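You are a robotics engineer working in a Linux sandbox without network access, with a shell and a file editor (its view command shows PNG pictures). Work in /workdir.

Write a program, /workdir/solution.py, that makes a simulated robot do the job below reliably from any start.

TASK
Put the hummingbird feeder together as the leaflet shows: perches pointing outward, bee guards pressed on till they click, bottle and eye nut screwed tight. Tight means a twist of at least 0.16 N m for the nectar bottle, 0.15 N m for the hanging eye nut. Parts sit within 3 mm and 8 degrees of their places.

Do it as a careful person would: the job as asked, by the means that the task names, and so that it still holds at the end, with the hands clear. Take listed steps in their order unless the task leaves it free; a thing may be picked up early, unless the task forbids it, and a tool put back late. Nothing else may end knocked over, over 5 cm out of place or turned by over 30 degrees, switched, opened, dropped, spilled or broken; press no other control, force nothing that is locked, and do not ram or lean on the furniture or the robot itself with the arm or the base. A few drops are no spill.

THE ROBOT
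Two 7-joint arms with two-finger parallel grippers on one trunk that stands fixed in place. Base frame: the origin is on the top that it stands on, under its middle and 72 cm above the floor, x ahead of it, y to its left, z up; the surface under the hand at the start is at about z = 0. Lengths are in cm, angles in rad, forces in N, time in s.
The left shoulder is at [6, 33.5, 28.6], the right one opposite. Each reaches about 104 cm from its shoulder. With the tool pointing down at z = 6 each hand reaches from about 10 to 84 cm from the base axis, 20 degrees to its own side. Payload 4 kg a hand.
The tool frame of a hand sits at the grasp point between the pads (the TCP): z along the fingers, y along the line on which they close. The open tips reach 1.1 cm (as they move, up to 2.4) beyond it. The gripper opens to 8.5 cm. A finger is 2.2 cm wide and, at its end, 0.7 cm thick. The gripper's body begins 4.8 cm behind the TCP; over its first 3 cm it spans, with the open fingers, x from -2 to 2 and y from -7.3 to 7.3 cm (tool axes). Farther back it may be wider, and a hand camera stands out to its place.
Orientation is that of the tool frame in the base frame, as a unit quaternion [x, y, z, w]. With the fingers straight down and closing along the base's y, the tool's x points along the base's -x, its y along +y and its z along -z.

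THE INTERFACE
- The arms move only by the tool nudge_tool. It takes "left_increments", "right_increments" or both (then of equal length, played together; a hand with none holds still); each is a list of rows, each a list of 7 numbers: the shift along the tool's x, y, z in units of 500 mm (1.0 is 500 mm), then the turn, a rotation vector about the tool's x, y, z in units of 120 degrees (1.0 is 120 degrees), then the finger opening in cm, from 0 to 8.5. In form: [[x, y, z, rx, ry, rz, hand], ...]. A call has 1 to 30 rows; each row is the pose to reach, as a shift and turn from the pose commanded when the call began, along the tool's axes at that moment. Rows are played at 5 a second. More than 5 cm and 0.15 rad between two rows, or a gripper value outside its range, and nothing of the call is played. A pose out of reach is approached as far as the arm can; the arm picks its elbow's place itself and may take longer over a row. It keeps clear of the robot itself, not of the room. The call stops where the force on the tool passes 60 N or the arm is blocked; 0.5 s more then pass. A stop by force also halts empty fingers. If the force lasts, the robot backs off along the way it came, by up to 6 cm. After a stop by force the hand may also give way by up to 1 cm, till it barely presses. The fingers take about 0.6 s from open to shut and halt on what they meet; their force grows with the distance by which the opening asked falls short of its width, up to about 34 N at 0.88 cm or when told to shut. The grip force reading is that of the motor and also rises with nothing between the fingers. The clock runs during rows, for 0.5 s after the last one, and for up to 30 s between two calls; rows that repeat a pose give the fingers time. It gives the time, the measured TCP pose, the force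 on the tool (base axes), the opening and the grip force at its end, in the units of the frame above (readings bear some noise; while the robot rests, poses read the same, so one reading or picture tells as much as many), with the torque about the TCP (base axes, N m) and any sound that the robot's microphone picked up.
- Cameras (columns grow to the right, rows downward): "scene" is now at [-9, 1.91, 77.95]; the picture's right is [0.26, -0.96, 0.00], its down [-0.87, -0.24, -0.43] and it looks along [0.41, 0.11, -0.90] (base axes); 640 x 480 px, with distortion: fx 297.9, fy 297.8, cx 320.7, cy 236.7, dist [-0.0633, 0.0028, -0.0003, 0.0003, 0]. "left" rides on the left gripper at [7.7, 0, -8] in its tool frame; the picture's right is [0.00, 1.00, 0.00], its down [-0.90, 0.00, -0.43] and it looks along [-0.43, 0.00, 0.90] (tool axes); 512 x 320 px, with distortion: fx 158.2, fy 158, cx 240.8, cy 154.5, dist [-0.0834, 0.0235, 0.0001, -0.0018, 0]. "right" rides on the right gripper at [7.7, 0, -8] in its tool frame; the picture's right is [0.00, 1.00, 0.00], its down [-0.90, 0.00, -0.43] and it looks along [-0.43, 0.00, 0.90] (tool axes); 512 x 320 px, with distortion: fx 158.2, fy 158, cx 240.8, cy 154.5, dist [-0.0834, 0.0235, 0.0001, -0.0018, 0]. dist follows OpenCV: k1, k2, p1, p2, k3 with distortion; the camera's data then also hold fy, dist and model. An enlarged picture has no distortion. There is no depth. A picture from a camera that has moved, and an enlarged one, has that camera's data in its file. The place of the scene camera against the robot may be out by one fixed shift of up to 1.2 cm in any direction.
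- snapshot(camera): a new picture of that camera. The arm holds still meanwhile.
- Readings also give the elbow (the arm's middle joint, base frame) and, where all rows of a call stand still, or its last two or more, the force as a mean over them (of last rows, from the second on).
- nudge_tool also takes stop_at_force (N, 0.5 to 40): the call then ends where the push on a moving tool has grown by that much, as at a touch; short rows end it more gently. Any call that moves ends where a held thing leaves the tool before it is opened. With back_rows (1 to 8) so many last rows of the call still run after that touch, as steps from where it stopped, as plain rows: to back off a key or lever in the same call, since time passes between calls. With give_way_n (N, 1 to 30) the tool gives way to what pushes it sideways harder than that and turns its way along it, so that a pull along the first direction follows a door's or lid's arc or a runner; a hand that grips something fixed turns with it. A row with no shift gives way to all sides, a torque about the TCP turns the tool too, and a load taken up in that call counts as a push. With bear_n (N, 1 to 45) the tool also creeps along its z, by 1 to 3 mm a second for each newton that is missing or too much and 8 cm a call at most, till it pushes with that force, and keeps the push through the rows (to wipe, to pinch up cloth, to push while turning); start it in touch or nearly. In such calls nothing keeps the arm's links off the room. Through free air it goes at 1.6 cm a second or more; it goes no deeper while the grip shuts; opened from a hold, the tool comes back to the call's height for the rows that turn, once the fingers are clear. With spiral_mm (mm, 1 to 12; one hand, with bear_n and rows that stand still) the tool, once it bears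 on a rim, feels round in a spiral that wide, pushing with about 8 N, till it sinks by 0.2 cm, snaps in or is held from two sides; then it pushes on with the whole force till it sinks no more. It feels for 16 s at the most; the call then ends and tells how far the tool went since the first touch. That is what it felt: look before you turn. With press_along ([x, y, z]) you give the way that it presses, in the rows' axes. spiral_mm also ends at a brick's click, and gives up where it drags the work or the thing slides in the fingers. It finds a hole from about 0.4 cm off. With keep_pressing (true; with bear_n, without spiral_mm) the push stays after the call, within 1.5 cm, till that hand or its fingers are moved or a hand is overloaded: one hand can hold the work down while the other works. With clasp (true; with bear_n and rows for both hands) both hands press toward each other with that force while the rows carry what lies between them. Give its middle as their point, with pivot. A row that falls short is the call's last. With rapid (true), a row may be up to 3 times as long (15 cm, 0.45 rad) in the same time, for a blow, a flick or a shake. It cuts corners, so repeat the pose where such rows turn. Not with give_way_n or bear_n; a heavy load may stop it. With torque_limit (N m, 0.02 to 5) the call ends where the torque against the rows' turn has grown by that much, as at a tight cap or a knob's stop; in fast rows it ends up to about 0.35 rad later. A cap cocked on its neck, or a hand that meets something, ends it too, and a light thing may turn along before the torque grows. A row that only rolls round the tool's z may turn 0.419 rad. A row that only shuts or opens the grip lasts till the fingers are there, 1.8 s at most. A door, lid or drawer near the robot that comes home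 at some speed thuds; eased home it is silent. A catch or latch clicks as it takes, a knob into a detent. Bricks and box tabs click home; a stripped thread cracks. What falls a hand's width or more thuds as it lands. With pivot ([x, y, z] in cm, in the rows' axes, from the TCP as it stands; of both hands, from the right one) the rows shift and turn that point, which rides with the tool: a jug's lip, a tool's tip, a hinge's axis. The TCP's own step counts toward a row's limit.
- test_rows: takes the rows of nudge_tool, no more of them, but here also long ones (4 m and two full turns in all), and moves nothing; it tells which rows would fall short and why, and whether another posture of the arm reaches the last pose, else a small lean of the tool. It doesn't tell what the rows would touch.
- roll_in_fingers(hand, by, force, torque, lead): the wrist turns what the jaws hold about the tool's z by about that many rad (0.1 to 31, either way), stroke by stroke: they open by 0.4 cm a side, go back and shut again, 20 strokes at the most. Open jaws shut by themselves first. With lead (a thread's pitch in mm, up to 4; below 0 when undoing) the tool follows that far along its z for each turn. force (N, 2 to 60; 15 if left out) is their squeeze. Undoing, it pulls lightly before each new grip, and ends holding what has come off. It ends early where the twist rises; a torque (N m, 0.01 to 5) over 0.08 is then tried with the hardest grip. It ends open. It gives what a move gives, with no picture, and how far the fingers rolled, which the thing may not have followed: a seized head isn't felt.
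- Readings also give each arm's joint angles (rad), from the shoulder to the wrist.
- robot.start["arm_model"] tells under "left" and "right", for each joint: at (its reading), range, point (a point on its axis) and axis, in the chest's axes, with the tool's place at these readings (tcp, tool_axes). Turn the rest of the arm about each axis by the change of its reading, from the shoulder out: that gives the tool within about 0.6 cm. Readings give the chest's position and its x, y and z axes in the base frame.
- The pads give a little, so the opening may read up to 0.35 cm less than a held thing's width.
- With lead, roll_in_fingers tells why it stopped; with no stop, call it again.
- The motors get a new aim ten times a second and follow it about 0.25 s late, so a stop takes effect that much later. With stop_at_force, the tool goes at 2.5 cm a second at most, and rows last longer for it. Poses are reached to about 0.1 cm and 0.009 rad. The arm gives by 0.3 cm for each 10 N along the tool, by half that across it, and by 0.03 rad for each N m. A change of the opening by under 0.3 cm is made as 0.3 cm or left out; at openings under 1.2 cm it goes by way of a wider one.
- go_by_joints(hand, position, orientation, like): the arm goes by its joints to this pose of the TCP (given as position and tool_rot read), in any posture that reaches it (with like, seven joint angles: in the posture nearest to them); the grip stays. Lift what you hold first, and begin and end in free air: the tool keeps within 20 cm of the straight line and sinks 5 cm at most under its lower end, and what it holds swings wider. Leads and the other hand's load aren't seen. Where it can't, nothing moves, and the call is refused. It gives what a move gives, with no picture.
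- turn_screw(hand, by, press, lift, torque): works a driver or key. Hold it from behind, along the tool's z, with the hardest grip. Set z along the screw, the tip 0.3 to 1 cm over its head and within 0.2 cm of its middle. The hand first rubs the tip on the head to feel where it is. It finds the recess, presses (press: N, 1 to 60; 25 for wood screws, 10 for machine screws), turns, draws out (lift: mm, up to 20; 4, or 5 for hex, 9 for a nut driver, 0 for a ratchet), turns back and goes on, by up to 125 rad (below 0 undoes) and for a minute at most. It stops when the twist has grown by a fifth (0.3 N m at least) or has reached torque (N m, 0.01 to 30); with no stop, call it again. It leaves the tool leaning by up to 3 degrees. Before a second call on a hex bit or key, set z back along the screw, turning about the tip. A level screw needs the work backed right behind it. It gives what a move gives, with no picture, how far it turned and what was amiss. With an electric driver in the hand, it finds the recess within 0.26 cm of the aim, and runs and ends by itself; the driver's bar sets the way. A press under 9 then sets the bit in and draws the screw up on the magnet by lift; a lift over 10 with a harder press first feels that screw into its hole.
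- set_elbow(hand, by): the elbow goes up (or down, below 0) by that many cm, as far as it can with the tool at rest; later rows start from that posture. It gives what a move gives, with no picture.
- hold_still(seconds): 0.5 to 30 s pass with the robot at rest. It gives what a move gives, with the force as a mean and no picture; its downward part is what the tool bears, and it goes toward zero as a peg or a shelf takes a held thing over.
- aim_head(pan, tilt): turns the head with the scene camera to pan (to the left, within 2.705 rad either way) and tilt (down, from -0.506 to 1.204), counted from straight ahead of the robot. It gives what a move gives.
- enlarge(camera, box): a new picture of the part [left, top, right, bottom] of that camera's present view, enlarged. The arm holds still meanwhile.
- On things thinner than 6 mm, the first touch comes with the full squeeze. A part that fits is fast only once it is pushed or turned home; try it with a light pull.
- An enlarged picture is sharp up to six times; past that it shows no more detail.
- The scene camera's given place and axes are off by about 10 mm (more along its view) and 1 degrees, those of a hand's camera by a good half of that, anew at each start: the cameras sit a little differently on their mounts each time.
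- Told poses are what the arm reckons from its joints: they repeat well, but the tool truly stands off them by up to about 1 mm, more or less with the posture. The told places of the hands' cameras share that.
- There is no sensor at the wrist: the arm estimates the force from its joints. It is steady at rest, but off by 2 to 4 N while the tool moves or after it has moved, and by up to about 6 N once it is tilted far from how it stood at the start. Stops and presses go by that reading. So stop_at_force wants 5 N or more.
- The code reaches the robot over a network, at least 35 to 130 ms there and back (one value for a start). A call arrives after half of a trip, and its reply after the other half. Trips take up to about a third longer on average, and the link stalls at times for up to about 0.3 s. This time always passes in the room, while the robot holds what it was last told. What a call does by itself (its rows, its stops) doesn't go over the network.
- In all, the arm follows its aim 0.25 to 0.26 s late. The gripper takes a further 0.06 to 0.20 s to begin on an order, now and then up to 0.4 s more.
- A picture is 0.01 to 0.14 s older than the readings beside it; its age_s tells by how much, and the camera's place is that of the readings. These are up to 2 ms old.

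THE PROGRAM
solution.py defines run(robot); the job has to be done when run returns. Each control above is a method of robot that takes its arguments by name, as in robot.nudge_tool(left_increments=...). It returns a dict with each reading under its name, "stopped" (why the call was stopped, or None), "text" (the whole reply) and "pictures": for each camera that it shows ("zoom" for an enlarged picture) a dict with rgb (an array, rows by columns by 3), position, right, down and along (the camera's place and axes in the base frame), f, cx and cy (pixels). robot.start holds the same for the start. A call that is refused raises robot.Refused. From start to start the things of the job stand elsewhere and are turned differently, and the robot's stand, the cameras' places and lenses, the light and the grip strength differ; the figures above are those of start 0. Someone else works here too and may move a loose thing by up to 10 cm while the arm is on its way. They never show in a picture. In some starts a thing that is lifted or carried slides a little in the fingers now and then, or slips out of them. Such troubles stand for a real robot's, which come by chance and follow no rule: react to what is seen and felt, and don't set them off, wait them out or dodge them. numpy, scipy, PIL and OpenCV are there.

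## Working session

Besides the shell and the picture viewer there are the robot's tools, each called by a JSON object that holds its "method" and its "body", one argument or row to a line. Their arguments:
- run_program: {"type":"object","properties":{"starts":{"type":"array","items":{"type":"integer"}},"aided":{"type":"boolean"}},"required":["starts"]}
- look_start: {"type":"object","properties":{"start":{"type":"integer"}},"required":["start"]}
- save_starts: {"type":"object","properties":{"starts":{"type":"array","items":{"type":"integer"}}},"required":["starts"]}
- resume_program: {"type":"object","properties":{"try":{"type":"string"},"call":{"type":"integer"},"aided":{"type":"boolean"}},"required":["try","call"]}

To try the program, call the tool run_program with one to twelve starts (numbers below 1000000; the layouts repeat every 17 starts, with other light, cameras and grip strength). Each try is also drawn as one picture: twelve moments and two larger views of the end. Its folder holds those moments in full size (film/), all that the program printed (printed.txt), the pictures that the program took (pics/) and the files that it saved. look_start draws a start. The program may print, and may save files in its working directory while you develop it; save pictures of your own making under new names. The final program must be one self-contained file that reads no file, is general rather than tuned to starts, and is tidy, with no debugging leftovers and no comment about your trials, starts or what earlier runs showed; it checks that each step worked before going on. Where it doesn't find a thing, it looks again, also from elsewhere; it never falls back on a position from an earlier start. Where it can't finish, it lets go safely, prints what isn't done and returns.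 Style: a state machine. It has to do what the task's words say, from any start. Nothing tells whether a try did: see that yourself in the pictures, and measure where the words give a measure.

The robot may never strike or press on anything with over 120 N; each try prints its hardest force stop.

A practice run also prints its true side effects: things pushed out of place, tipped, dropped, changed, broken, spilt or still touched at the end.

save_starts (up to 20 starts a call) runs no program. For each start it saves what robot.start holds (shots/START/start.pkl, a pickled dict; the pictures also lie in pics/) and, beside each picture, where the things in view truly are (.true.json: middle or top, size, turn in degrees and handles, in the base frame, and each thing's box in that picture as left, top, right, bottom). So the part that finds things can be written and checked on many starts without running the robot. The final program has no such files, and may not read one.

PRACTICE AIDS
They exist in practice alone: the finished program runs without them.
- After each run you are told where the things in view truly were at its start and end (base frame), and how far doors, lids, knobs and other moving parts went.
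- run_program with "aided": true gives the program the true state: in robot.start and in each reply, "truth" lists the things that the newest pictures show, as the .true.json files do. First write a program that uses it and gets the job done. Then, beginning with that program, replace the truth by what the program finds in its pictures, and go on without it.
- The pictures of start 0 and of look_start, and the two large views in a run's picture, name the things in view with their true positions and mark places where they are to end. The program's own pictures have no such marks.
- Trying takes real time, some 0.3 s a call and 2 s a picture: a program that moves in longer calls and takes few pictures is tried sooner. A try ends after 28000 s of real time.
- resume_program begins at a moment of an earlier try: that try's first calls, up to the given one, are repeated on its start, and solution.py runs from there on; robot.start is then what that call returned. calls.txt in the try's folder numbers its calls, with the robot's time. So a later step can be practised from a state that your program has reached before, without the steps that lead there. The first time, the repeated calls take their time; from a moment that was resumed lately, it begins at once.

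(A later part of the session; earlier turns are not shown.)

View /workdir/tmp/a.png

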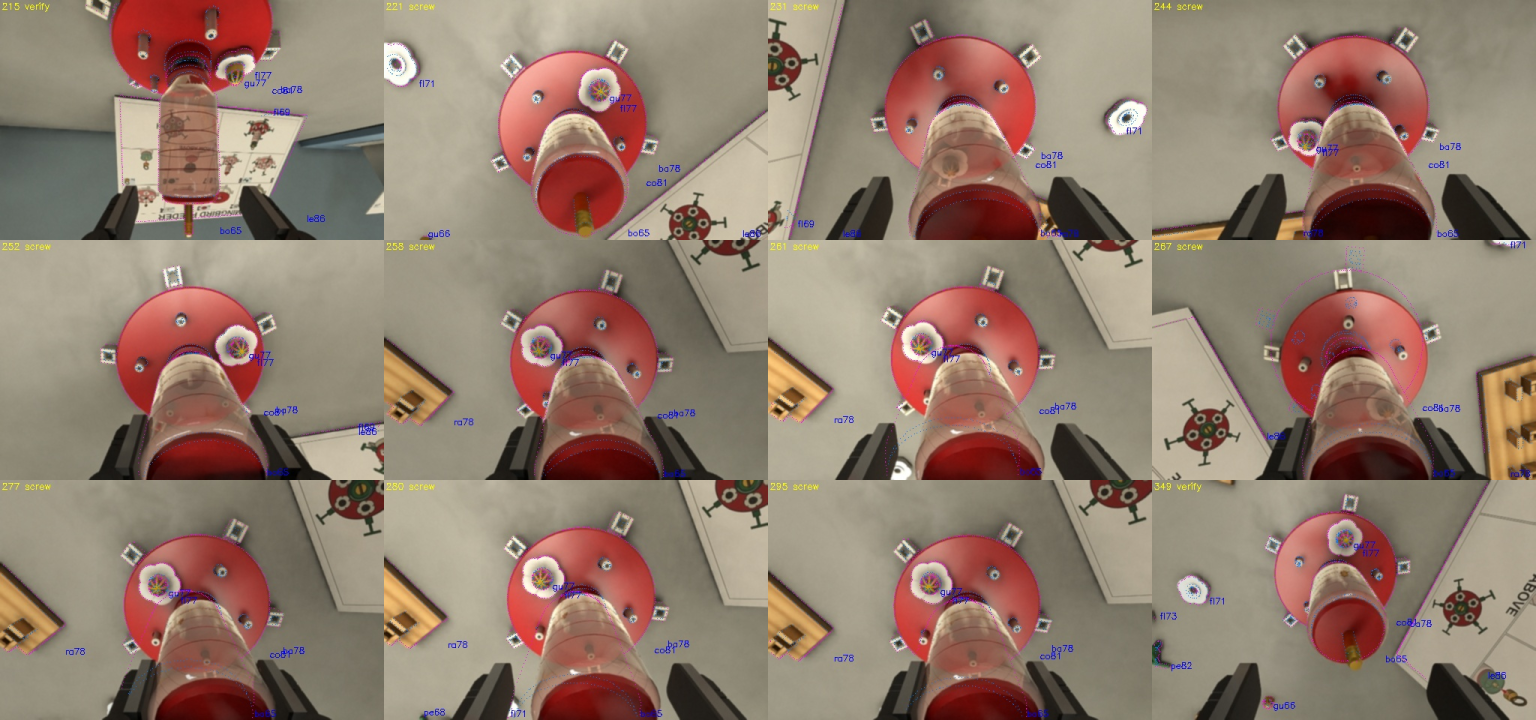

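```bash
cd /workdir && wc -l src/*.py tmp/devtail.py && ls runs | tail -20 && cat src/j_job.py
```

```text
   123 src/a_frames.py
   104 src/b_solids.py
   188 src/c_parts.py
   176 src/d_kin.py
   395 src/e_vision.py
   338 src/f_finding.py
   170 src/g_robot.py
   176 src/h_world.py
   331 src/i_plan.py
   492 src/j_job.py
   131 tmp/devtail.py
  2624 total
008_start24
008_start25
009_start35
009_start40
009_start42
010_start40
011_start0
011_start2
011_start4
011_start6
012_start0
012_start13
012_start2
012_start4
012_start6
012_start9
013_start0
013_start13
013_start4
013_start6


# ---------------------------------------------------------------- the job

class Step:
    """A step of the leaflet: the parts' seats in the basin's frame, and how the parts go in.

    entry: how far above its seat a part meets the feeder.
    rest: how far above its seat it stands before it is pressed or screwed home.
    lean: how far the tool may lean there, in degrees.
    wrench: for a screwed part, the height of the finger tips on it and its width there.
    """

    def __init__(self, kind, circle, height, entry, lean, rest=0.0, wrench=None):
        self.kind, self.entry, self.lean, self.rest, self.wrench = kind, entry, lean * DEG, rest, wrench
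        self.seats = [turn(Z * k * FIFTH) @ shift(circle, 0, height) for k in range(kind.count)]


STEPS = (Step(COVER, 0, 2.0, 2.1, 52),
         Step(FLOWER, TUBE_CIRCLE, 2.4, 1.7, 42),
         Step(GUARD, TUBE_CIRCLE, 3.35, 0.85, 52, rest=0.2),
         Step(PERCH, SOCKET_CIRCLE, 1.8, 1.2, 40),
         Step(BOTTLE, 0, 2.0, 1.4, 62, rest=0.7, wrench=(10.7, 5.6)),
         Step(MOAT, 0, 15.4, 3.0, 45),
         Step(NUT, 0, 17.4, 1.0, 12, rest=0.5, wrench=(1.7, 0.47)))


class Job:
    """The state machine. Each state is a method that returns the next one, or None at the end."""

    def __init__(self, robot):
        self.body, self.world = Body(robot), World()
        self.pilot = Pilot(self.body, self.world)
        self.todo = [(step, seat) for step in STEPS for seat in step.seats]
        self.part = self.plan = self.overview = None
        self.errand = self.fast = self.ready = False
        self.count, self.troubles = collections.Counter(), 0
        self.looks = collections.defaultdict(list)

    def run(self, state):
        while state:
            try:
                state = state()
            except Trouble as trouble:
                print("Trouble:", trouble)
                self.troubles += 1
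                state = self.recover if self.troubles < 25 else self.give_up

    def tried(self, what):
        """Counts a try, and tells how many there were since the last part went home."""
        self.count[what] += 1
        return self.count[what]

    @property
    def step(self):
        return self.todo[0][0]

    def seats(self):
        """The empty seats of the present step, in the base frame."""
        return [self.world.basin.pose @ seat for step, seat in self.todo if step is self.step]

    def seat_goal(self):
        return Goal([seat @ twin for seat in self.seats() for twin in self.step.kind.twins], self.step)

    def seat_near(self, pose):
        return self.step.kind.twin_near(min(self.seats(), key=lambda seat: gap(seat, pose)[0]), pose)

    def arms_for(self, *points):
        """The arms, the one that works more easily at the points first."""
        def strain(arm):
            distances = np.array([norm((point - arm.chain.shoulder)[:2]) for point in points])
            return np.sum(np.maximum(np.abs(distances - 49) - 19, 0)) + 0.05 * distances.sum() + 3 * arm.parked

        return sorted(self.body.arms, key=strain)

    def face(self, point, arms, earlier=(), besides=()):
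        """Takes the first of the arms that can do so to a view of a point, and returns it."""
        for arm in arms:
            if self.pilot.face(arm, point, earlier, besides):
                return arm
        raise Trouble(f"no camera gets a view of {point.round()}")

    def looks_at(self, point):
        """The camera poses from which a place was looked at before."""
        return self.looks[tuple(np.rint(point[:2] / 8))]

    def sight_feeder(self, arm):
        """Makes sure of the feeder's pose, looking from elsewhere if need be; tells whether the arm stayed put."""
        basin, others, earlier = self.world.basin, [arm.load] if arm.load else [], []
        if self.world.track_feeder(arm.photograph(basin.middle, 11), others):
            return True
        while not self.world.find_feeder(arm.photograph(basin.middle, 30), others):
            earlier.append(arm.pose @ arm.mount)
            if len(earlier) > 4:
                raise Trouble("the feeder is not to be found")
            self.face(basin.middle + 12 * Z, [arm], earlier, self.world.feeder)
        return not earlier

    # ------------------------------------------------------------ getting to know the table

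    def survey(self):
        """Finds the table, the leaflet, the basin and other large things with the scene camera."""
        for arm in self.body.arms:
            self.pilot.park(arm)
        view = self.overview = self.body.overview(0.3 * np.sin(2 * self.troubles))
        table = find_table(view)
        leaflet = table and find_leaflet(view, table)
        if not leaflet:
            raise Trouble("the table or the leaflet is not in view")
        spots = grid(table.middle, 76, 0.7)
        basin = find_basin(view, spots[on_table(table, spots, 6)], [leaflet])
        if not basin or basin.score < 0.3:
            raise Trouble("the basin is not in view")
        self.world.feeder, self.world.things = [basin], []
        self.world.set_table(table, leaflet, [arm.chain.shoulder for arm in self.body.arms])
        self.world.observe(view, (COVER, BOTTLE, RACK, STAND, MOAT))
        for thing in self.world.all_but():
            thing.doubt = 3.0
        return self.calibrate

    def calibrate(self):
        """Learns how each hand's camera truly sits, from views of the basin."""
        basin, marks = self.world.basin, {thing: thing.middle for thing in self.world.all_but()}
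        for arm in self.arms_for(basin.middle)[::-1]:
            views, poses, arm.eye = [], [], Eye()
            for _ in range(4):
                self.face(basin.middle, [arm], [view.pose for view in views], [basin])
                self.body.rest()
                views.append(arm.photograph(basin.middle, 12.5))
                poses.append(sight_basin(views[-1], basin))
                basin.pose = shift(*poses[-1][:2, 3], 0) @ turn(Z * heading(poses[-1]))
            if not calibrate_eye(arm.eye, views, poses, basin):
                raise Trouble("the views of the basin do not agree")
        basin.doubt = 0.1
        for thing in [thing for thing in self.world.things if thing.kind in (COVER, RACK, STAND, MOAT)]:
            if thing.doubt > 1:
                arm = self.face(thing.middle, self.arms_for(thing.middle), besides=[thing])
                self.world.observe(arm.photograph(thing.middle, max(thing.solid.radius + 3, 11)), (COVER, BOTTLE, RACK, STAND, MOAT))
        pairs = [(self.overview.project(mark), thing.middle) for thing, mark in marks.items()
                 if thing.doubt < 1 and thing in self.world.all_but()]
        aim_eye(self.overview, *map(np.array, zip(*pairs)))
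        return self.take_stock

    def take_stock(self):
        """Finds the loose parts in the scene camera's view, now that the hands have shown how it sits."""
        view, self.overview = self.overview, None
        table = find_table(view)
        leaflet = find_leaflet(view, table) or self.world.of(LEAFLET)[0]
        self.world.set_table(table, leaflet, [arm.chain.shoulder for arm in self.body.arms])
        leaflet.doubt, self.ready = 1.0, True
        self.world.things = [thing for thing in self.world.things if thing.doubt < 2 or thing.kind in FURNITURE]
        self.world.observe(view)
        cells = grid(table.middle, 76, 4)
        self.world.cells = cells[on_table(table, cells, 2)] + 0.5 * Z
        self.world.visits = 0.5 * self.world.in_sight(view, self.world.cells)
        return self.choose

    # ------------------------------------------------------------ one part after the other

    def choose(self):
        """Picks the next part to work on."""
        if not self.todo:
            return self.finish
        if self.tried("choice") > 80:
            return self.give_up
        known = self.world.of(self.step.kind)
        if not known:
            return self.resurvey if self.tried("search") % 12 == 4 else self.search
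        self.part = min(known, key=lambda part: 15 * part.failures + 0.2 * norm(part.middle - self.world.basin.middle)
                        + 4 * self.arms_for(part.middle, self.world.basin.middle)[0].parked - 10 * (part is self.part))
        self.errand = False
        return self.look

    def resurvey(self):
        """Has another look over the whole table."""
        for arm in self.body.arms:
            self.pilot.park(arm)
        self.world.observe(self.body.overview(0.4 * np.sin(2 * self.tried("survey") - 2)))
        return self.choose

    def search(self):
        """Looks for a missing part: at patches of its colour first, then wherever the hands have looked least."""
        world, kind = self.world, self.step.kind
        hints = [(len(self.looks_at(spot)), -k) for k, (hinted, spot) in enumerate(world.hints) if hinted.colour == kind.colour]
        if hints and min(hints)[0] <= world.visits.min() + 1:
            spot, radius = world.hints.pop(-min(hints)[1])[1], 9
        else:
            closeness = np.exp(-(cdist(world.cells, world.cells) / 9) ** 2)
            spot, radius = world.cells[np.argmax(closeness @ 0.1 ** world.visits)], 13
            world.visits[norm(world.cells - spot) < 7] += 0.3
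        self.look_about(spot, radius, self.arms_for(spot), self.looks_at(spot))
        return self.choose

    def look_about(self, point, radius, arms, earlier, besides=()):
        """Brings what is known about a place up to date; returns the arm that looked."""
        arm = self.face(point, arms, earlier, besides)
        self.body.rest()
        view = arm.photograph(point, radius)
        self.looks_at(point).append(view.pose)
        self.world.observe(view)
        return arm

    def look(self):
        """Has a close look at the part and its neighbours, from two sides if its pose is in doubt."""
        part, world, size = self.part, self.world, self.part.solid.radius
        part.doubt = max(part.doubt, 0.4)
        arm = self.look_about(part.middle, max(10, size + 4), self.arms_for(part.middle, world.basin.middle),
                              self.looks_at(part.middle) * bool(part.failures), [part])
        if part not in world.things:
            return self.choose
        if size < 4:
            first, others = arm.photograph(part.middle, size + 2), neighbours(world.all_but(part), part.middle, 12)
            found = recognise(first, part.kind, part.middle, 0.5, others, [part.pose], 5)
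            if found.score > 0.8 * GOOD and (part.kind is PERCH or found.score < 0.65 or not lies_flat(found)):
                self.face(found.middle, [arm], [first.pose], [part])
                self.body.rest()
                second = arm.photograph(found.middle, size + 3)
                found = best_of_both(first, second, found, others)
            if found.score < GOOD:
                world.things.remove(part)
                world.hints.append((part.kind, part.middle))
                return self.choose
            part.pose, part.score, part.doubt = found.pose, found.score, 0.15
        return self.make_plan

    def make_plan(self):
        """Plans to take the part to its seat; failing that, to clear the way or to lay it down more handily."""
        part, pilot, goal = self.part, self.pilot, self.seat_goal()
        arms = self.arms_for(part.middle, self.world.basin.middle)

        def seat(skip=()):
            return None if self.errand else next(filter(None, (pilot.transfer(arm, part, goal, skip) for arm in arms)), None)

        blockers = self.world.riders(part)
        for attempt in (seat, functools.partial(pilot.set_aside, arms, part)):
            if not blockers:
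                self.plan = attempt()
                if self.plan:
                    return self.pick
                bold = attempt(self.world.loose)
                blockers = pilot.in_the_way(bold, part) if bold else []
        part.failures += 1
        if not blockers or self.tried("errand") > 15:
            return self.choose
        self.part = min(blockers, key=lambda thing: thing.failures)
        self.errand = self.part.kind is not self.step.kind
        return self.look

    def pick(self):
        """Goes to the part, makes sure that it is still there, grips it and lifts it."""
        part, plan, arm = self.part, self.plan, self.plan.arm
        arm.grip(plan.pick.opening)
        self.pilot.go(arm, plan.pick.backed)
        self.body.rest()
        planned = part.pose
        there = self.world.track(arm.photograph(part.middle, part.solid.radius + 1), part)
        if not there or np.greater(gap(planned, part.kind.twin_near(part.pose, planned)), (0.45, 0.2)).any():
            part.failures += 1
            return self.choose if self.tried("pick") > 20 else self.make_plan if there else self.look
        part.pose = part.kind.twin_near(part.pose, planned)
        tool = twisted(part, plan.twist) @ plan.grasp
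        tips = moved_balls(tool, finger_balls(plan.width))
        tool = shift(Z * max(0.0, part.cloud[:, 2].min() + 0.1 - (tips[:, 2] - tips[:, 3]).min())) @ tool
        arm.line(tool @ shift(0, 0, -2.5))
        if arm.line(tool, 0.3, stop_at_force=9)["stopped"]:
            arm.line(tool @ shift(0, 0, -BACK))
            raise Trouble(f"the fingers met something on the way to the {part.kind.name}")
        arm.grip(0)
        if not max(plan.width - 0.55, 0.15) < arm.width < plan.width + 0.4:
            arm.grip(plan.pick.opening)
            arm.line(tool @ shift(0, 0, -BACK))
            raise Trouble(f"the grip on the {part.kind.name} is not as planned")
        self.world.things.remove(part)
        arm.take(part, inverse(arm.pose) @ twisted(part, plan.twist))
        self.count["replan"] = 0
        arm.line(shift(Z * LIFT) @ arm.pose)
        return self.carry

    def carry(self):
        """Takes the part to where it hovers near its goal, and checks the grip on it and the goal."""
        part, plan, arm = self.part, self.plan, self.plan.arm
        arm.check_load()
        self.pilot.go(arm, plan.place.raised)
        self.body.rest()
        arm.check_load()
        view = arm.photograph(carry(arm.pose @ arm.hold, part.solid.middle), part.solid.radius + 1)
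        seen = arm.measure_load(view, self.world.all_but())
        if not plan.goal.step:
            return self.set_down
        if not seen:
            self.count["replan"] += 3
            return self.replan
        stayed = self.sight_feeder(arm)
        change = gap(self.seat_near(plan.end) @ inverse(arm.hold), plan.place.tool)
        return self.insert if stayed and np.less(change, (0.7, 0.17)).all() else self.replan

    def replan(self):
        """Plans anew where to take the held part: to a seat if that is still the aim, else to a clear spot."""
        part, plan, arm = self.part, self.plan, self.plan.arm
        part.pose, grasp = plan.pick.tool @ arm.hold, inverse(arm.hold)
        seats = [self.seat_goal()] if self.tried("replan") < 4 and plan.goal.step else []
        for goal in itertools.chain(seats, self.pilot.resting_places(arm, part)):
            place = self.pilot.placing(arm, part.kind, grasp, plan.width, goal, (), arm.q)
            if place:
                self.plan = Plan(arm, grasp, plan.width, 0.0, goal, plan.pick, place)
                return self.carry
        raise Trouble(f"there is no place for the {part.kind.name}")

    def set_down(self):
        """Lowers the part onto the table and lets go."""
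        part, plan, arm = self.part, self.plan, self.plan.arm
        tool = part.kind.lowered(plan.end) @ inverse(arm.hold)
        if (gap(tool, plan.place.tool)[1] > 0.2
                or self.world.clearance(moved_balls(tool, hand_balls(arm.width)), self.body.trunk) < -0.05):
            tool = plan.place.tool
        tips = moved_balls(tool, finger_balls(arm.width))
        height = min(carry(tool @ arm.hold, part.solid.points)[:, 2].min(), (tips[:, 2] - tips[:, 3]).min())
        arm.line(shift(Z * (1.5 - height)) @ tool)
        arm.line(shift(Z * (-0.02 - height)) @ tool, 0.2, stop_at_force=7)
        arm.release(plan.place.opening)
        part.pose, part.doubt, part.failures = part.kind.at_rest(part.pose)[0], 1.0, 0
        self.world.things.append(part)
        return self.choose

    def aim(self, seat):
        """Measures the held part and the opening below it in one picture; returns the tool's pose for the seat."""
        part, arm, world = self.part, self.plan.arm, self.world
        self.body.rest()
        mouth = seat[:3, 3] + Z * (self.step.entry - 0.5)
        view = arm.photograph(mouth + Z * 1.5, min(part.solid.radius + 2.5, 8))
        arm.measure_load(view, world.all_but(), (0,))
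        if part.kind is not COVER:
            motion, score, _ = world.refit_feeder(view.focused(mouth, 2.8), [part], 0.4, SLIDING)
            if score > 0.4:
                seat = motion @ seat
        return seat @ inverse(arm.hold)

    def insert(self):
        """Lowers the part onto its seat, feeling for the opening if it catches, and lets go."""
        part, plan, arm, step = self.part, self.plan, self.plan.arm, self.step
        seat, clicks = self.seat_near(plan.end), self.body.clicks
        for spiral in (3, 4, 5):
            arm.line(shift(Z * (step.entry + 2.5)) @ seat @ inverse(arm.hold))
            tool = self.aim(seat)
            caught = tool[2, 3] + min(step.rest + 0.4, (step.rest + step.entry) / 2)
            arm.line(shift(Z * (step.entry + 0.6)) @ tool, 1.0)
            arm.line(shift(Z * (step.rest - 0.35)) @ tool, 0.15, stop_at_force=7)
            arm.check_load()
            if arm.pose[2, 3] > caught:
                arm.bear(9, spiral_mm=spiral)
            self.fast = self.body.clicks > clicks if part.kind is GUARD else not step.wrench
            if arm.pose[2, 3] < caught or self.body.clicks > clicks:
                arm.release(plan.place.opening)
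                part.pose, part.doubt = shift(Z * step.rest * (not self.fast)) @ seat, 0.1
                self.world.feeder.append(part)
                return self.verify
            arm.line(shift(Z * (step.entry + 1)) @ arm.pose, 0.7)
            arm.check_load()
            self.world.track_feeder(arm.photograph(self.world.basin.middle, 11), [part])
            seat = self.seat_near(seat)
        self.count["replan"] += 3
        raise Trouble(f"the {part.kind.name} does not go onto its seat")

    def verify(self):
        """Checks in a picture that the part is on its seat, and goes on to fasten it if it needs that."""
        part, world = self.part, self.world
        arm = next(arm for arm in self.body.arms if not arm.parked)
        self.body.rest()
        self.sight_feeder(arm)
        if not self.is_seated(arm, part) and not self.is_seated(self.face(part.middle, [arm], [arm.pose @ arm.mount], world.feeder), part):
            return self.reject
        if not self.fast:
            return self.screw if self.step.wrench else self.press
        self.todo.pop(int(np.argmin([gap(seat, part.pose)[0] for seat in self.seats()])))
        self.count.clear()
        self.part = None
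        return self.choose

    def is_seated(self, arm, part):
        """Whether a picture shows a part of the feeder where it should be."""
        view = arm.photograph(part.middle, part.solid.radius + 1.5)
        trial, others = Thing(part.kind, part.pose), self.world.all_but(part)
        view = view.around(part.middle, part.solid.radius + 1, 60 / part.solid.radius + 10)
        slide(view, trial, 0.3, others)
        fit([trial.expect(SNUG)], [view], reaches_for(view, trial, 0.2), others)
        distance, twist = gap(part.kind.twin_near(trial.pose, part.pose), part.pose)
        return trial.score > 0.4 and trial.seen > 0.25 and distance < 0.4 and twist < 9 * DEG

    def reject(self):
        """Counts a part that is not properly on its seat among the loose ones again."""
        part = self.part
        self.world.feeder.remove(part)
        self.world.things.append(part)
        self.world.hints.append((part.kind, part.middle))
        part.doubt, part.failures = 1.0, part.failures + 1
        return self.look

    def press(self):
        """Pushes a bee guard home with the shut finger tips."""
        part, clicks = self.part, self.body.clicks
        if self.tried("press") % 3 == 0:
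            return self.reject
        top = shift(part.pose[:3, 3] + Z * (part.solid.high[2] + tip_reach(0)))
        arm, tool = self.pilot.stand_over(self.arms_for(part.middle), [top @ pointing(k * PI / 4) for k in range(8)], 0, [part], 4)
        self.body.rest()
        before = part.middle
        self.world.track_feeder(arm.photograph(self.world.basin.middle, 11))
        tool = shift(part.middle - before) @ tool
        arm.line(shift(Z * 0.6) @ tool, 1.0)
        arm.bear(28, [arm.pose] * 12)
        arm.line(shift(Z * BACK) @ tool)
        arm.grip(3)
        self.fast = self.body.clicks > clicks
        part.pose = shift(-Z * self.step.rest * self.fast) @ part.pose
        return self.verify

    def screw(self):
        """Turns the part stroke by stroke until it is tight, bearing down so that the feeder stands still."""
        part, world, (tips, width) = self.part, self.world, self.step.wrench
        opening, period = (8.0, 0.15) if part.kind is BOTTLE else (3.6, PI)
        above = shift(0, 0, tips + tip_reach(width)) @ pointing(PI / 2)
        tools = [self.seat_near(part.pose) @ twin @ above for twin in part.kind.twins]
        arm, tool = self.pilot.stand_over(self.arms_for(part.middle), tools, opening, [part], 8, max(period + 0.3, 1.5))
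        for stroke in range(16):
            self.body.rest()
            if not self.sight_feeder(arm):
                return self.screw
            axis = part.pose[:3, 3]
            tool = shift(*(axis - tool[:3, 3])[:2], 0) @ tool
            if arm.line(tool, 0.5, stop_at_force=9)["stopped"]:
                arm.line(shift(Z * 8) @ tool)
                raise Trouble(f"the fingers met something on the way to the {part.kind.name}")
            back, ahead = self.pilot.leeway(arm, arm.q, axis, opening, [part])
            back = np.floor(max(back - 0.1, 0) / period) * period
            if back and ahead < 3:
                arm.glide(arm.orbit(axis, -back, 0.14))
            arm.grip(0)
            gripped, start = abs(arm.width - width) < 0.4, arm.pose
            self.fast = gripped and self.twist(arm, axis, min(ahead + back * (ahead < 3), 4.1))
            arm.grip(opening)
            tool = turn_about(Z * rotvec(arm.pose[:3, :3] @ tool[:3, :3].T)[2], axis) @ tool
            part.pose = turn_about(Z * rotvec(arm.pose[:3, :3] @ start[:3, :3].T)[2], axis) @ part.pose
            if self.fast or not gripped:
                break
        arm.line(shift(Z * 8) @ tool)
        if not self.fast:
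            raise Trouble(f"the {part.kind.name} does not get tight")
        part.pose = self.seat_near(part.pose)
        return self.verify

    def recover(self):
        """After trouble: gets the arms clear, and goes on from how things stand."""
        for arm in self.body.arms:
            if arm.lost_load:
                lost, arm.load = arm.load, None
                spot = carry(arm.pose @ arm.hold, lost.solid.middle) * (1, 1, 0) + Z
                self.world.hints.append((lost.kind, spot))
                arm.grip(arm.held_width + 1)
                arm.line(shift(Z * 4) @ arm.pose, stop_at_force=10)
                self.look_about(spot, 14, [arm, arm.other], ())
                return self.choose
            if self.pilot.room(arm, arm.q[None], arm.width, arm.cargo, other=arm.other.q)[0] < 0:
                arm.line(shift(Z * 4) @ arm.pose, 0.7, stop_at_force=10)
        if not self.ready:
            return self.survey
        if any(arm.load for arm in self.body.arms):
            return self.replan
        if self.part in self.world.feeder:
            return self.verify
        if self.part:
            self.part.failures += 1
        return self.choose

    def finish(self):
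        for arm in self.body.arms:
            self.pilot.park(arm)

    def give_up(self):
        """Lets go safely, gets the hands out of the way and tells what is not done."""
        for arm in self.body.arms:
            with contextlib.suppress(Trouble):
                if arm.load:
                    drop = carry(arm.pose @ arm.hold, arm.load.solid.points)[:, 2].min()
                    arm.line(shift(-Z * drop) @ arm.pose, 0.5, stop_at_force=7)
                    arm.release(min(arm.width + 1.5, OPEN))
                self.pilot.park(arm)
        print("Not done:", ", ".join(step.kind.name for step, _ in self.todo))


def run(robot):
    job = Job(robot)
    job.run(job.survey)
```

```bash
cd /workdir && cat src/g_robot.py src/c_parts.py
```

```text
# ---------------------------------------------------------------- the robot

BACK = 5.0
PARK = np.array([0.0, -0.1, 0.0, 1.0, 0.0, 1.5, 0.0])


class Arm:
    """One arm, its camera and what it holds."""

    def __init__(self, name, body, start):
        self.name, self.body, self.eye = name, body, Eye()
        self.chain = Chain(start["arm_model"][name], frame(np.transpose(start["chest axes"]), start["chest position"]))
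        self.column = column_balls(self.chain)
        picture = start["pictures"][name]
        self.lens = np.array([[picture["f"], 0, picture["cx"]], [0, picture["fy"], picture["cy"]], [0, 0, 1]])
        self.distortion, self.size = np.array(picture["dist"], float), np.array(picture["rgb"].shape[1::-1])
        self.mount = inverse(self.pose) @ told_pose(picture)
        self.opening, self.load, self.hold, self.held_width = OPEN, None, None, 0.0

    def read(self, key):
        return np.array(self.body.reading[f"{self.name}_{key}"], float)

    @property
    def q(self):
        return self.read("joint angles")

    @property
    def pose(self):
        return frame(Rotation.from_quat(self.read("tool_rot")).as_matrix(), self.read("position"))

    @property
    def width(self):
        return round(float(np.clip(self.read("grip_width"), 0, OPEN)), 1)

    @property
    def other(self):
        return self.body.arms[1 - self.body.arms.index(self)]

    @property
    def parked(self):
        return np.abs(self.q - PARK)[:6].max() < 0.05

    def balls(self, q):
        tool, points, _ = self.chain.forward(q)
        return np.vstack([link_balls(points), moved_balls(tool, hand_balls(self.width))])

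    def glide(self, poses, **options):
        """Moves the tool through poses; returns the last reply, which tells if it was stopped."""
        for first in range(0, len(poses), 30):
            local = inverse(self.pose) @ np.array(poses[first:first + 30])
            rows = np.column_stack([local[:, :3, 3] / 50, rotvec(local[:, :3, :3]) / (2 * PI / 3),
                                    np.full(len(local), self.opening)])
            reply = self.body.call("nudge_tool", **{self.name + "_increments": rows.tolist()}, **options)
            if reply["stopped"]:
                break
        return reply

    def line(self, target, step=1.5, **options):
        return self.glide(between(self.pose, target, step), **options)

    def grip(self, opening):
        self.opening = float(np.clip(opening, 0, OPEN))
        self.glide([self.pose])

    def take(self, part, hold):
        """Notes a part as held, at a pose in the tool frame."""
        self.load, self.hold, self.held_width = part, hold, self.width

    @property
    def cargo(self):
        """The balls that stand for the load in the tool frame, in a list that is empty without a load."""
        return [moved_balls(self.hold, self.load.kind.balls)] if self.load else []

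    @property
    def lost_load(self):
        return bool(self.load) and self.width < max(self.held_width - 0.35, 0.15)

    def check_load(self):
        if self.lost_load:
            raise Trouble(f"the {self.load.kind.name} slipped out of the fingers")

    def measure_load(self, view, others, swivels=(0, 0.3, -0.3, 0.6, -0.6)):
        """Finds out from a view how the load sits in the fingers; tells whether it was seen."""
        load = self.load
        tool, tried = load.pose @ inverse(self.hold), []
        view = view.around(load.middle, load.solid.radius + 1.5, 60 / load.solid.radius + 20)
        for swivel in swivels:
            trial = Thing(load.kind, tool @ turn_about(Y * swivel, Z * (tip_reach(self.width) - 0.4)) @ self.hold)
            trial.expect(HELD, tool[:3, :3])
            slide(view, trial, 0.8, others, level=False)
            if swivel or norm(trial.pose[:3, 3] - load.pose[:3, 3]) > 0.25:
                trial.expect(LOOSE, tool[:3, :3])
            fit([trial], [view], reaches_for(view, trial, 0.15), others)
            tried.append(trial)
            if trial.score > 0.62:
                break
        best = max(tried, key=lambda trial: trial.score)
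        if best.score > 0.38:
            load.pose, load.score, self.hold = best.pose, best.score, inverse(tool) @ best.pose
        return best.score > 0.38

    def bear(self, force, poses=(), **options):
        """Pushes straight down with a force, standing still or moving through poses."""
        return self.glide(poses or [self.pose] * 5, bear_n=force, press_along=(-self.pose[2, :3]).tolist(), **options)

    def orbit(self, axis, by, step=0.14):
        """Poses that turn the tool clockwise, seen from above, about an upright axis."""
        return [turn_about(-Z * part, axis) @ self.pose for part in np.linspace(0, by, int(abs(by) / step) + 2)[1:]]

    def release(self, opening):
        """Lets go of the load and backs off."""
        self.load.pose = self.pose @ self.hold
        self.load = None
        self.grip(opening)
        self.line(self.pose @ shift(0, 0, -BACK), 1.0)

    def swing_to(self, q):
        """Goes to a posture by the joints or, if the robot will not do that, along the same way with the tool."""
        tool = self.chain.forward(q)[0]
        try:
            return self.body.call("go_by_joints", hand=self.name, position=tool[:3, 3].tolist(),
                                  orientation=Rotation.from_matrix(tool[:3, :3]).as_quat().tolist(), like=q.tolist())
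        except Trouble:
            return self.glide(self.chain.forward(np.linspace(self.q, q, int(np.abs(q - self.q).max() / 0.03) + 2))[0][1:])

    def photograph(self, point, radius):
        """An enlarged view of the things within a radius of a point."""
        local = carry(inverse(self.pose @ self.mount @ self.eye.fix), point)
        pixel = cv2.projectPoints(local[None], np.zeros(3), np.zeros(3), self.lens, self.distortion)[0].ravel()
        half = np.clip(self.lens[0, 0] * radius / max(local[2], 1) / self.size[1], 1 / 12, 0.5) * self.size
        corner = np.clip(pixel - half, 0, self.size - 2 * half)
        picture = self.body.enlarge(self.name, np.r_[corner, corner + 2 * half])
        tool = told_pose(picture) @ inverse(self.mount)
        if self.load:
            self.load.pose = tool @ self.hold
        return View(picture, self.eye, [(solid, tool) for solid in hand_screens(self.width)],
                    np.vstack([self.body.trunk, self.other.balls(self.other.q)]))


class Body:
    """The link to the robot, with its latest readings."""

    def __init__(self, robot):
        self.robot, self.reading, self.eye = robot, dict(robot.start), Eye(1.3, 0.017)
        self.pan, self.clicks = robot.start["head pan, tilt"][0], 0
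        self.arms = [Arm(name, self, robot.start) for name in HANDS]
        self.trunk = np.vstack([MAST, *(arm.column for arm in self.arms)])

    def call(self, control, **arguments):
        try:
            reply = getattr(self.robot, control)(**arguments)
        except self.robot.Refused as refusal:
            raise Trouble(f"{control} was refused: {refusal}") from None
        self.reading.update(reply)
        self.clicks += any(sound in str(reply.get("heard")) for sound in ("snap", "click"))
        return reply

    def rest(self):
        self.call("hold_still", seconds=0.5)

    def enlarge(self, camera, box):
        return self.call("enlarge", camera=camera, box=[int(round(edge)) for edge in box])["pictures"]["zoom"]

    def overview(self, aside=0.0):
        """The scene camera's whole view, put together from enlarged parts."""
        self.call("aim_head", pan=float(self.pan + aside), tilt=1.15)
        tiles = [self.enlarge("scene", (left, top, left + 224, top + 168)) for top in (0, 156, 312) for left in (0, 208, 416)]
        return View(stitch(tiles), self.eye, balls=np.vstack([self.trunk, *(arm.balls(arm.q) for arm in self.arms)]))

# ---------------------------------------------------------------- the things on the table

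USUAL, RESTING, LEANING = range(3)


class Grip:
    """A way to pinch a part: the closing axis, the places that the pads should cover, and the width.

    Only an exact grip is good enough for putting the part on the feeder.
    """

    def __init__(self, axis, places, width, exact=True):
        self.axis, self.places, self.width, self.exact = unit(axis), np.array(places, float), width, exact


def round_grips(width, heights, count=12, spread=0.0, off_centre=0.0):
    """Grips across the z axis, from evenly spaced sides."""
    return [Grip(turn(Z * a)[:3, 0], carry(turn(Z * a), [(off_centre * (-1) ** k, y, z) for z in heights
                                                       for y in {-spread, 0.0, spread}]), width)
            for k, a in enumerate(np.arange(count) * 2 * PI / count)]


class Kind:
    """A sort of thing. Its z axis points up when it is assembled.

    period: the turn about z that leaves it looking the same, 0 if any does.
    rests: the (tilt, spin) angles in degrees at which it lies on a table, the handiest first.
    leans: other tilts at which it may be found.
    drops: how far it may be tipped from its handiest rest and still fall back when it is let go.
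    """

    def __init__(self, name, meshes, colour=None, count=1, period=2 * PI, rests=((0, 0),), leans=(),
                 drops=(), grips=(), inner=1.0, spacing=0.25):
        self.name, self.colour, self.count, self.period = name, colour, count, period
        self.grips, self.inner = list(grips), inner
        self.solid = Solid(*meshes, spacing=spacing)
        self.tree = cKDTree(self.solid.cloud)
        self.spacing, self.paints = spacing, [(colour, self.solid)]
        self.girth = norm(self.solid.points[:, :2]).max()
        self.balls = np.pad(thinned(self.solid.cloud, self.solid.radius / 3.5), ((0, 0), (0, 1)), constant_values=0.1)
        self.twins = [turn(Z * a) for a in np.arange(0, 2 * PI - 0.01, period or PI / 6)]
        self.rests = [turn(Y * tilt * DEG) @ turn(Z * spin * DEG) for tilt, spin in rests]
        self.drops = [[turn(turn(Z * a)[:3, 1] * tip * DEG) @ self.rests[0] for a in np.arange(16 if tip else 1) * PI / 8]
                      for tip in drops]
        spins = np.arange(0, period, PI / 6) if period > PI / 2 else [0.0]
        tipped = [turn(Y * tilt * DEG) @ turn(Z * spin) for tilt in leans for spin in spins]
        self.attitudes, self.ranks = [], []
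        for k, lie in enumerate(self.rests + tipped):
            span = max(period, 0.1) if abs(lie[2, 2]) > 0.999 else 2 * PI
            yaws = np.arange(0, span - 0.01, np.clip(0.8 / self.solid.radius, 4 * DEG, 15 * DEG))
            self.attitudes += [self.lowered(turn(Z * yaw) @ lie) for yaw in yaws]
            self.ranks += [USUAL if k == 0 else RESTING if k < len(rests) else LEANING] * len(yaws)
        self.attitudes = np.array(self.attitudes)

    def lowered(self, pose, level=0.0):
        """The pose, moved up or down until the lowest point is at a level."""
        return shift(0, 0, level - carry(pose, self.solid.points)[:, 2].min()) @ pose

    def twin_near(self, pose, other):
        """Of the poses that look like the given one, the nearest to another."""
        rot = pose[:3, :3].T @ other[:3, :3]
        spin = np.arctan2(rot[1, 0] - rot[0, 1], rot[0, 0] + rot[1, 1])
        return pose @ turn(Z * (spin - wrap(spin, self.period) if self.period else spin))

    def at_rest(self, pose):
        """The nearest pose in which it would lie on the table, and how far it has to tip for that."""
        up = pose[2, :3]
        ups = [(rest @ twin)[2, :3] for rest in self.rests for twin in self.twins]
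        if self.period < PI / 2:
            ups = [np.r_[unit(up[:2] + 1e-9) * norm(other[:2]), other[2]] for other in ups]
        nearest = min(ups, key=lambda other: angle(up, other))
        tip = rotvec(swing(pose[:3, :3] @ nearest, Z)[:3, :3])
        return self.lowered(turn_about(tip, carry(pose, self.solid.middle)) @ pose), norm(tip)


def pipe(inner, outer, bottom, top, sides=24):
    return lathe([(inner, bottom), (outer, bottom), (outer, top), (inner, top), (inner, bottom)], sides)


def disc(radius, bottom, top, sides=24):
    return lathe([(0, bottom), (radius, bottom), (radius, top), (0, top)], sides)


def basin_meshes():
    dish = lathe([(0, 0), (7.02, 0), (7.02, 2.0), (6.62, 2.0), (6.62, 0.3), (1.6, 0.3), (1.6, 3.4),
                  (1.32, 3.4), (1.32, 1.0), (0, 1.0)], 48)
    tube = lathe([(0, 0.25), (0.37, 0.25), (0.37, 3.9), (0.3, 4.08), (0.17, 4.08), (0.17, 4.05), (0, 4.05)], 16)
    socket = lathe([(0, 0), (0.72, 0), (0.72, 1.8), (0.44, 1.8), (0.325, 1.65), (0.325, 0.4), (0, 0.4)],
                   4, np.sqrt(2))
    return [dish] + repeated(5, placed(shift(TUBE_CIRCLE, 0, 0), tube),
                             placed(shift(SOCKET_CIRCLE, 0, 0) @ turn(Z * PI / 4), socket))


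def cover_meshes():
    plate = lathe([(1.9, 0), (7.2, 0), (7.2, 0.35), (2.3, 0.35), (2.3, 1.4), (1.9, 1.4), (1.9, 0)], 48)
    return [plate] + repeated(5, placed(shift(TUBE_CIRCLE, 0, 0), disc(0.485, 0.34, 0.355, 16)))


def flower_meshes():
    phi = np.arange(40) * PI / 20
    aside = wrap(phi, 2 * PI / 5) / (PI / 5)
    edge = 1.905 - 0.2 * aside ** 2 - 0.05 * aside ** 4
    rings = [(0.7, 0.2), (edge, 0.37), (edge, 0.89), (0.7, 0.75), (0.7, 0.2)]
    petals = skin([np.column_stack([r * np.cos(phi), r * np.sin(phi), z + 0 * phi]) for r, z in rings])
    return [petals, lathe([(0.45, 0), (0.91, 0), (0.91, 0.9), (0.575, 0.9), (0.45, 0.77), (0.45, 0)])]


def guard_meshes():
    arc, around = np.linspace(0, PI, 9)[:, None], np.arange(10) * PI / 5
    out = 0.083 * np.cos(around)
    rib = skin(np.stack([(0.767 + out) * np.cos(arc), 0.083 * np.sin(around) + 0 * arc,
                         0.7 + (0.865 + out) * np.sin(arc)], -1))
    return [pipe(0.79, 0.856, 0, 0.7)] + [placed(turn(Z * k * PI / 4), rib) for k in range(4)]


def perch_meshes():
    return [block((-0.635, 0.635), (-0.635, 0.635), (0, 1.29), 0.08),
            block((-0.29, 0.29), (-0.29, 0.29), (-1.2, 0.1), 0.05),
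            block((0, 3.4), (-0.24, 0.24), (0.36, 0.84), 0.07), rod((3.4, -1.5, 0.6), (3.4, 1.5, 0.6), 0.3)]


def perch_grips():
    face = [(x, 0, z) for x in (-0.35, 0.35) for z in (0.4, 0.9)]
    shaft = [(x, 0, 0.6) for x in (1.2, 1.85, 2.5)]
    ends = [(1.53, y, 0.6) for y in (-0.4, 0, 0.4)]
    return ([Grip(axis, face, 1.3) for axis in (Y, -Y)]
            + [Grip(axis, shaft, 0.5, exact=False) for axis in (Y, -Y, Z, -Z)]
            + [Grip(axis, ends, 4.35, exact=False) for axis in (X, -X)])


def nut_meshes():
    return [lathe([(0, 0.9), (0.51, 0.9), (0.51, 0), (1.18, 0), (1.18, 1.11), (0, 1.11)]),
            placed(shift(0, 0, 2.6) @ turn(Y * PI / 2), hoop(1.2, 0.233))]


def nut_grips():
    eye = [(0, y, z) for y in (-0.8, 0.8) for z in (1.8, 2.6, 3.4)]
    return ([Grip(axis, eye, 0.47) for axis in (X, -X)]
            + [Grip(axis, [(0, 0, z) for z in (0.3, 0.55, 0.8)], 2.37, exact=False) for axis in (X, -X, Y, -Y)]
            + [Grip(axis, [(0, 0, z) for z in (2.3, 2.6, 2.9)], 2.87, exact=False) for axis in (Y, -Y)])


def bottle_meshes():
    return [lathe([(0, 0), (1.2, 0), (1.2, 1.4), (2.17, 1.4), (2.17, 1.9), (1.4, 1.9), (2.5, 3.4), (2.8, 4.2),
                   (2.8, 12.3), (2.7, 12.65), (2.45, 12.9), (2.45, 13.35), (0, 13.35)], 32)]


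def rack_meshes():
    posts = [block((-0.88, 0.88), (0.82, 2.58), (0.5, 2.6)), block((-0.8, 0.8), (-0.75, -0.25), (0.5, 2.95))]
    return [block((-15.45, 15.45), (-2.93, 2.93), (0, 1.1))] + [
        placed(shift(6.6 * k, 0, 0), post) for k in range(-2, 3) for post in posts]


TUBE_CIRCLE, SOCKET_CIRCLE, FIFTH = 4.7, 8.15, 2 * PI / 5
STUD = disc(0.38, 13.3, 16.35, 16)
TUMBLED = np.arange(20, 180, 20)

BASIN = Kind("basin", basin_meshes(), "white", period=FIFTH)
COVER = Kind("cover", cover_meshes(), "red", period=FIFTH, leans=(10, 20), grips=round_grips(4.6, (0.8, 1.2), 20))
COVER.paints.append(("white", Solid(disc(1.9, 0, 1.4))))
FLOWER = Kind("flower", flower_meshes(), "white", 5, FIFTH, ((0, 0), (180, 0)), TUMBLED, (0, 30, 50, 62),
              round_grips(3.6, (0.65,), 10, 0.7, 0.09), spacing=0.15)
GUARD = Kind("bee guard", guard_meshes(), "gold", 5, PI / 4, ((0, 0), (90, 0), (117, 0)), (20, 40, 60, 140, 160, 180),
             (0, 12, 24), round_grips(1.7, (0.3, 0.5, 0.7), 16), inner=0.5, spacing=0.1)
PERCH = Kind("perch", perch_meshes(), "green", 5, rests=((23.5, 0), (174, 0), (88, 108), (88, -108)), leans=TUMBLED,
             drops=(0, 15, 28, 45), grips=perch_grips(), inner=0.3, spacing=0.15)
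BOTTLE = Kind("bottle", bottle_meshes() + [STUD], "red", period=0, rests=((90, 0), (0, 0)), leans=(70, 80, 100, 110),
              grips=round_grips(5.6, (10.2, 10.8, 11.4)) + round_grips(5.6, (7.4, 8.0, 8.6)), spacing=0.35)
BOTTLE.paints += [("gold", Solid(STUD)), ("white", BOTTLE.solid)]
MOAT = Kind("ant moat", [lathe([(0.45, 0), (2.25, 0), (2.66, 2.15), (2.38, 2.15), (2.0, 0.3), (0.9, 0.3), (0.9, 2.0),
                                (0.57, 2.0), (0.45, 1.85), (0.45, 0)], 32)],
            "green", period=0, rests=((0, 0), (180, 0)), leans=TUMBLED, drops=(0, 25, 45, 57),
            grips=round_grips(5.3, (1.5, 1.8, 2.1)))
MOAT.paints.append(("white", MOAT.solid))
NUT = Kind("eye nut", nut_meshes(), "gold", period=PI, rests=((0, 0), (109, 0)), leans=TUMBLED, drops=(0, 12, 24),
           grips=nut_grips(), spacing=0.15)
RACK = Kind("rack", rack_meshes(), "wood", inner=0.5, spacing=0.35)
STAND = Kind("stand", [block((-3.55, 3.55), (-3.55, 3.55), (0, 1.1)), pipe(1.3, 2.4, 0.5, 2.75)], "wood",
             period=PI / 2, inner=0.5, spacing=0.3)
SHEET = turn(Y * PI / 6)
LEAFLET = Kind("leaflet", [placed(SHEET, block((0, 0.3), (-21.2, 21.2), (0, 30.3))),
                           block((0, 18.8), (-21.2, 21.2), (0, 0.2))], inner=0.0, spacing=1.0)
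LEAFLET.paints = [(colour, LEAFLET.solid) for colour in ("red", "green", "gold", "wood", "white")]
TABLE_SIZE = np.array([123.5, 86.0])
TABLE = Kind("table", [block(*np.outer(TABLE_SIZE, [-0.5, 0.5]), (-0.05, 0))], period=PI, inner=0.0, spacing=10)
PARTS = (COVER, FLOWER, GUARD, PERCH, BOTTLE, MOAT, NUT)
BY_SIZE = (COVER, BOTTLE, RACK, STAND, MOAT, FLOWER, PERCH, NUT, GUARD)
```

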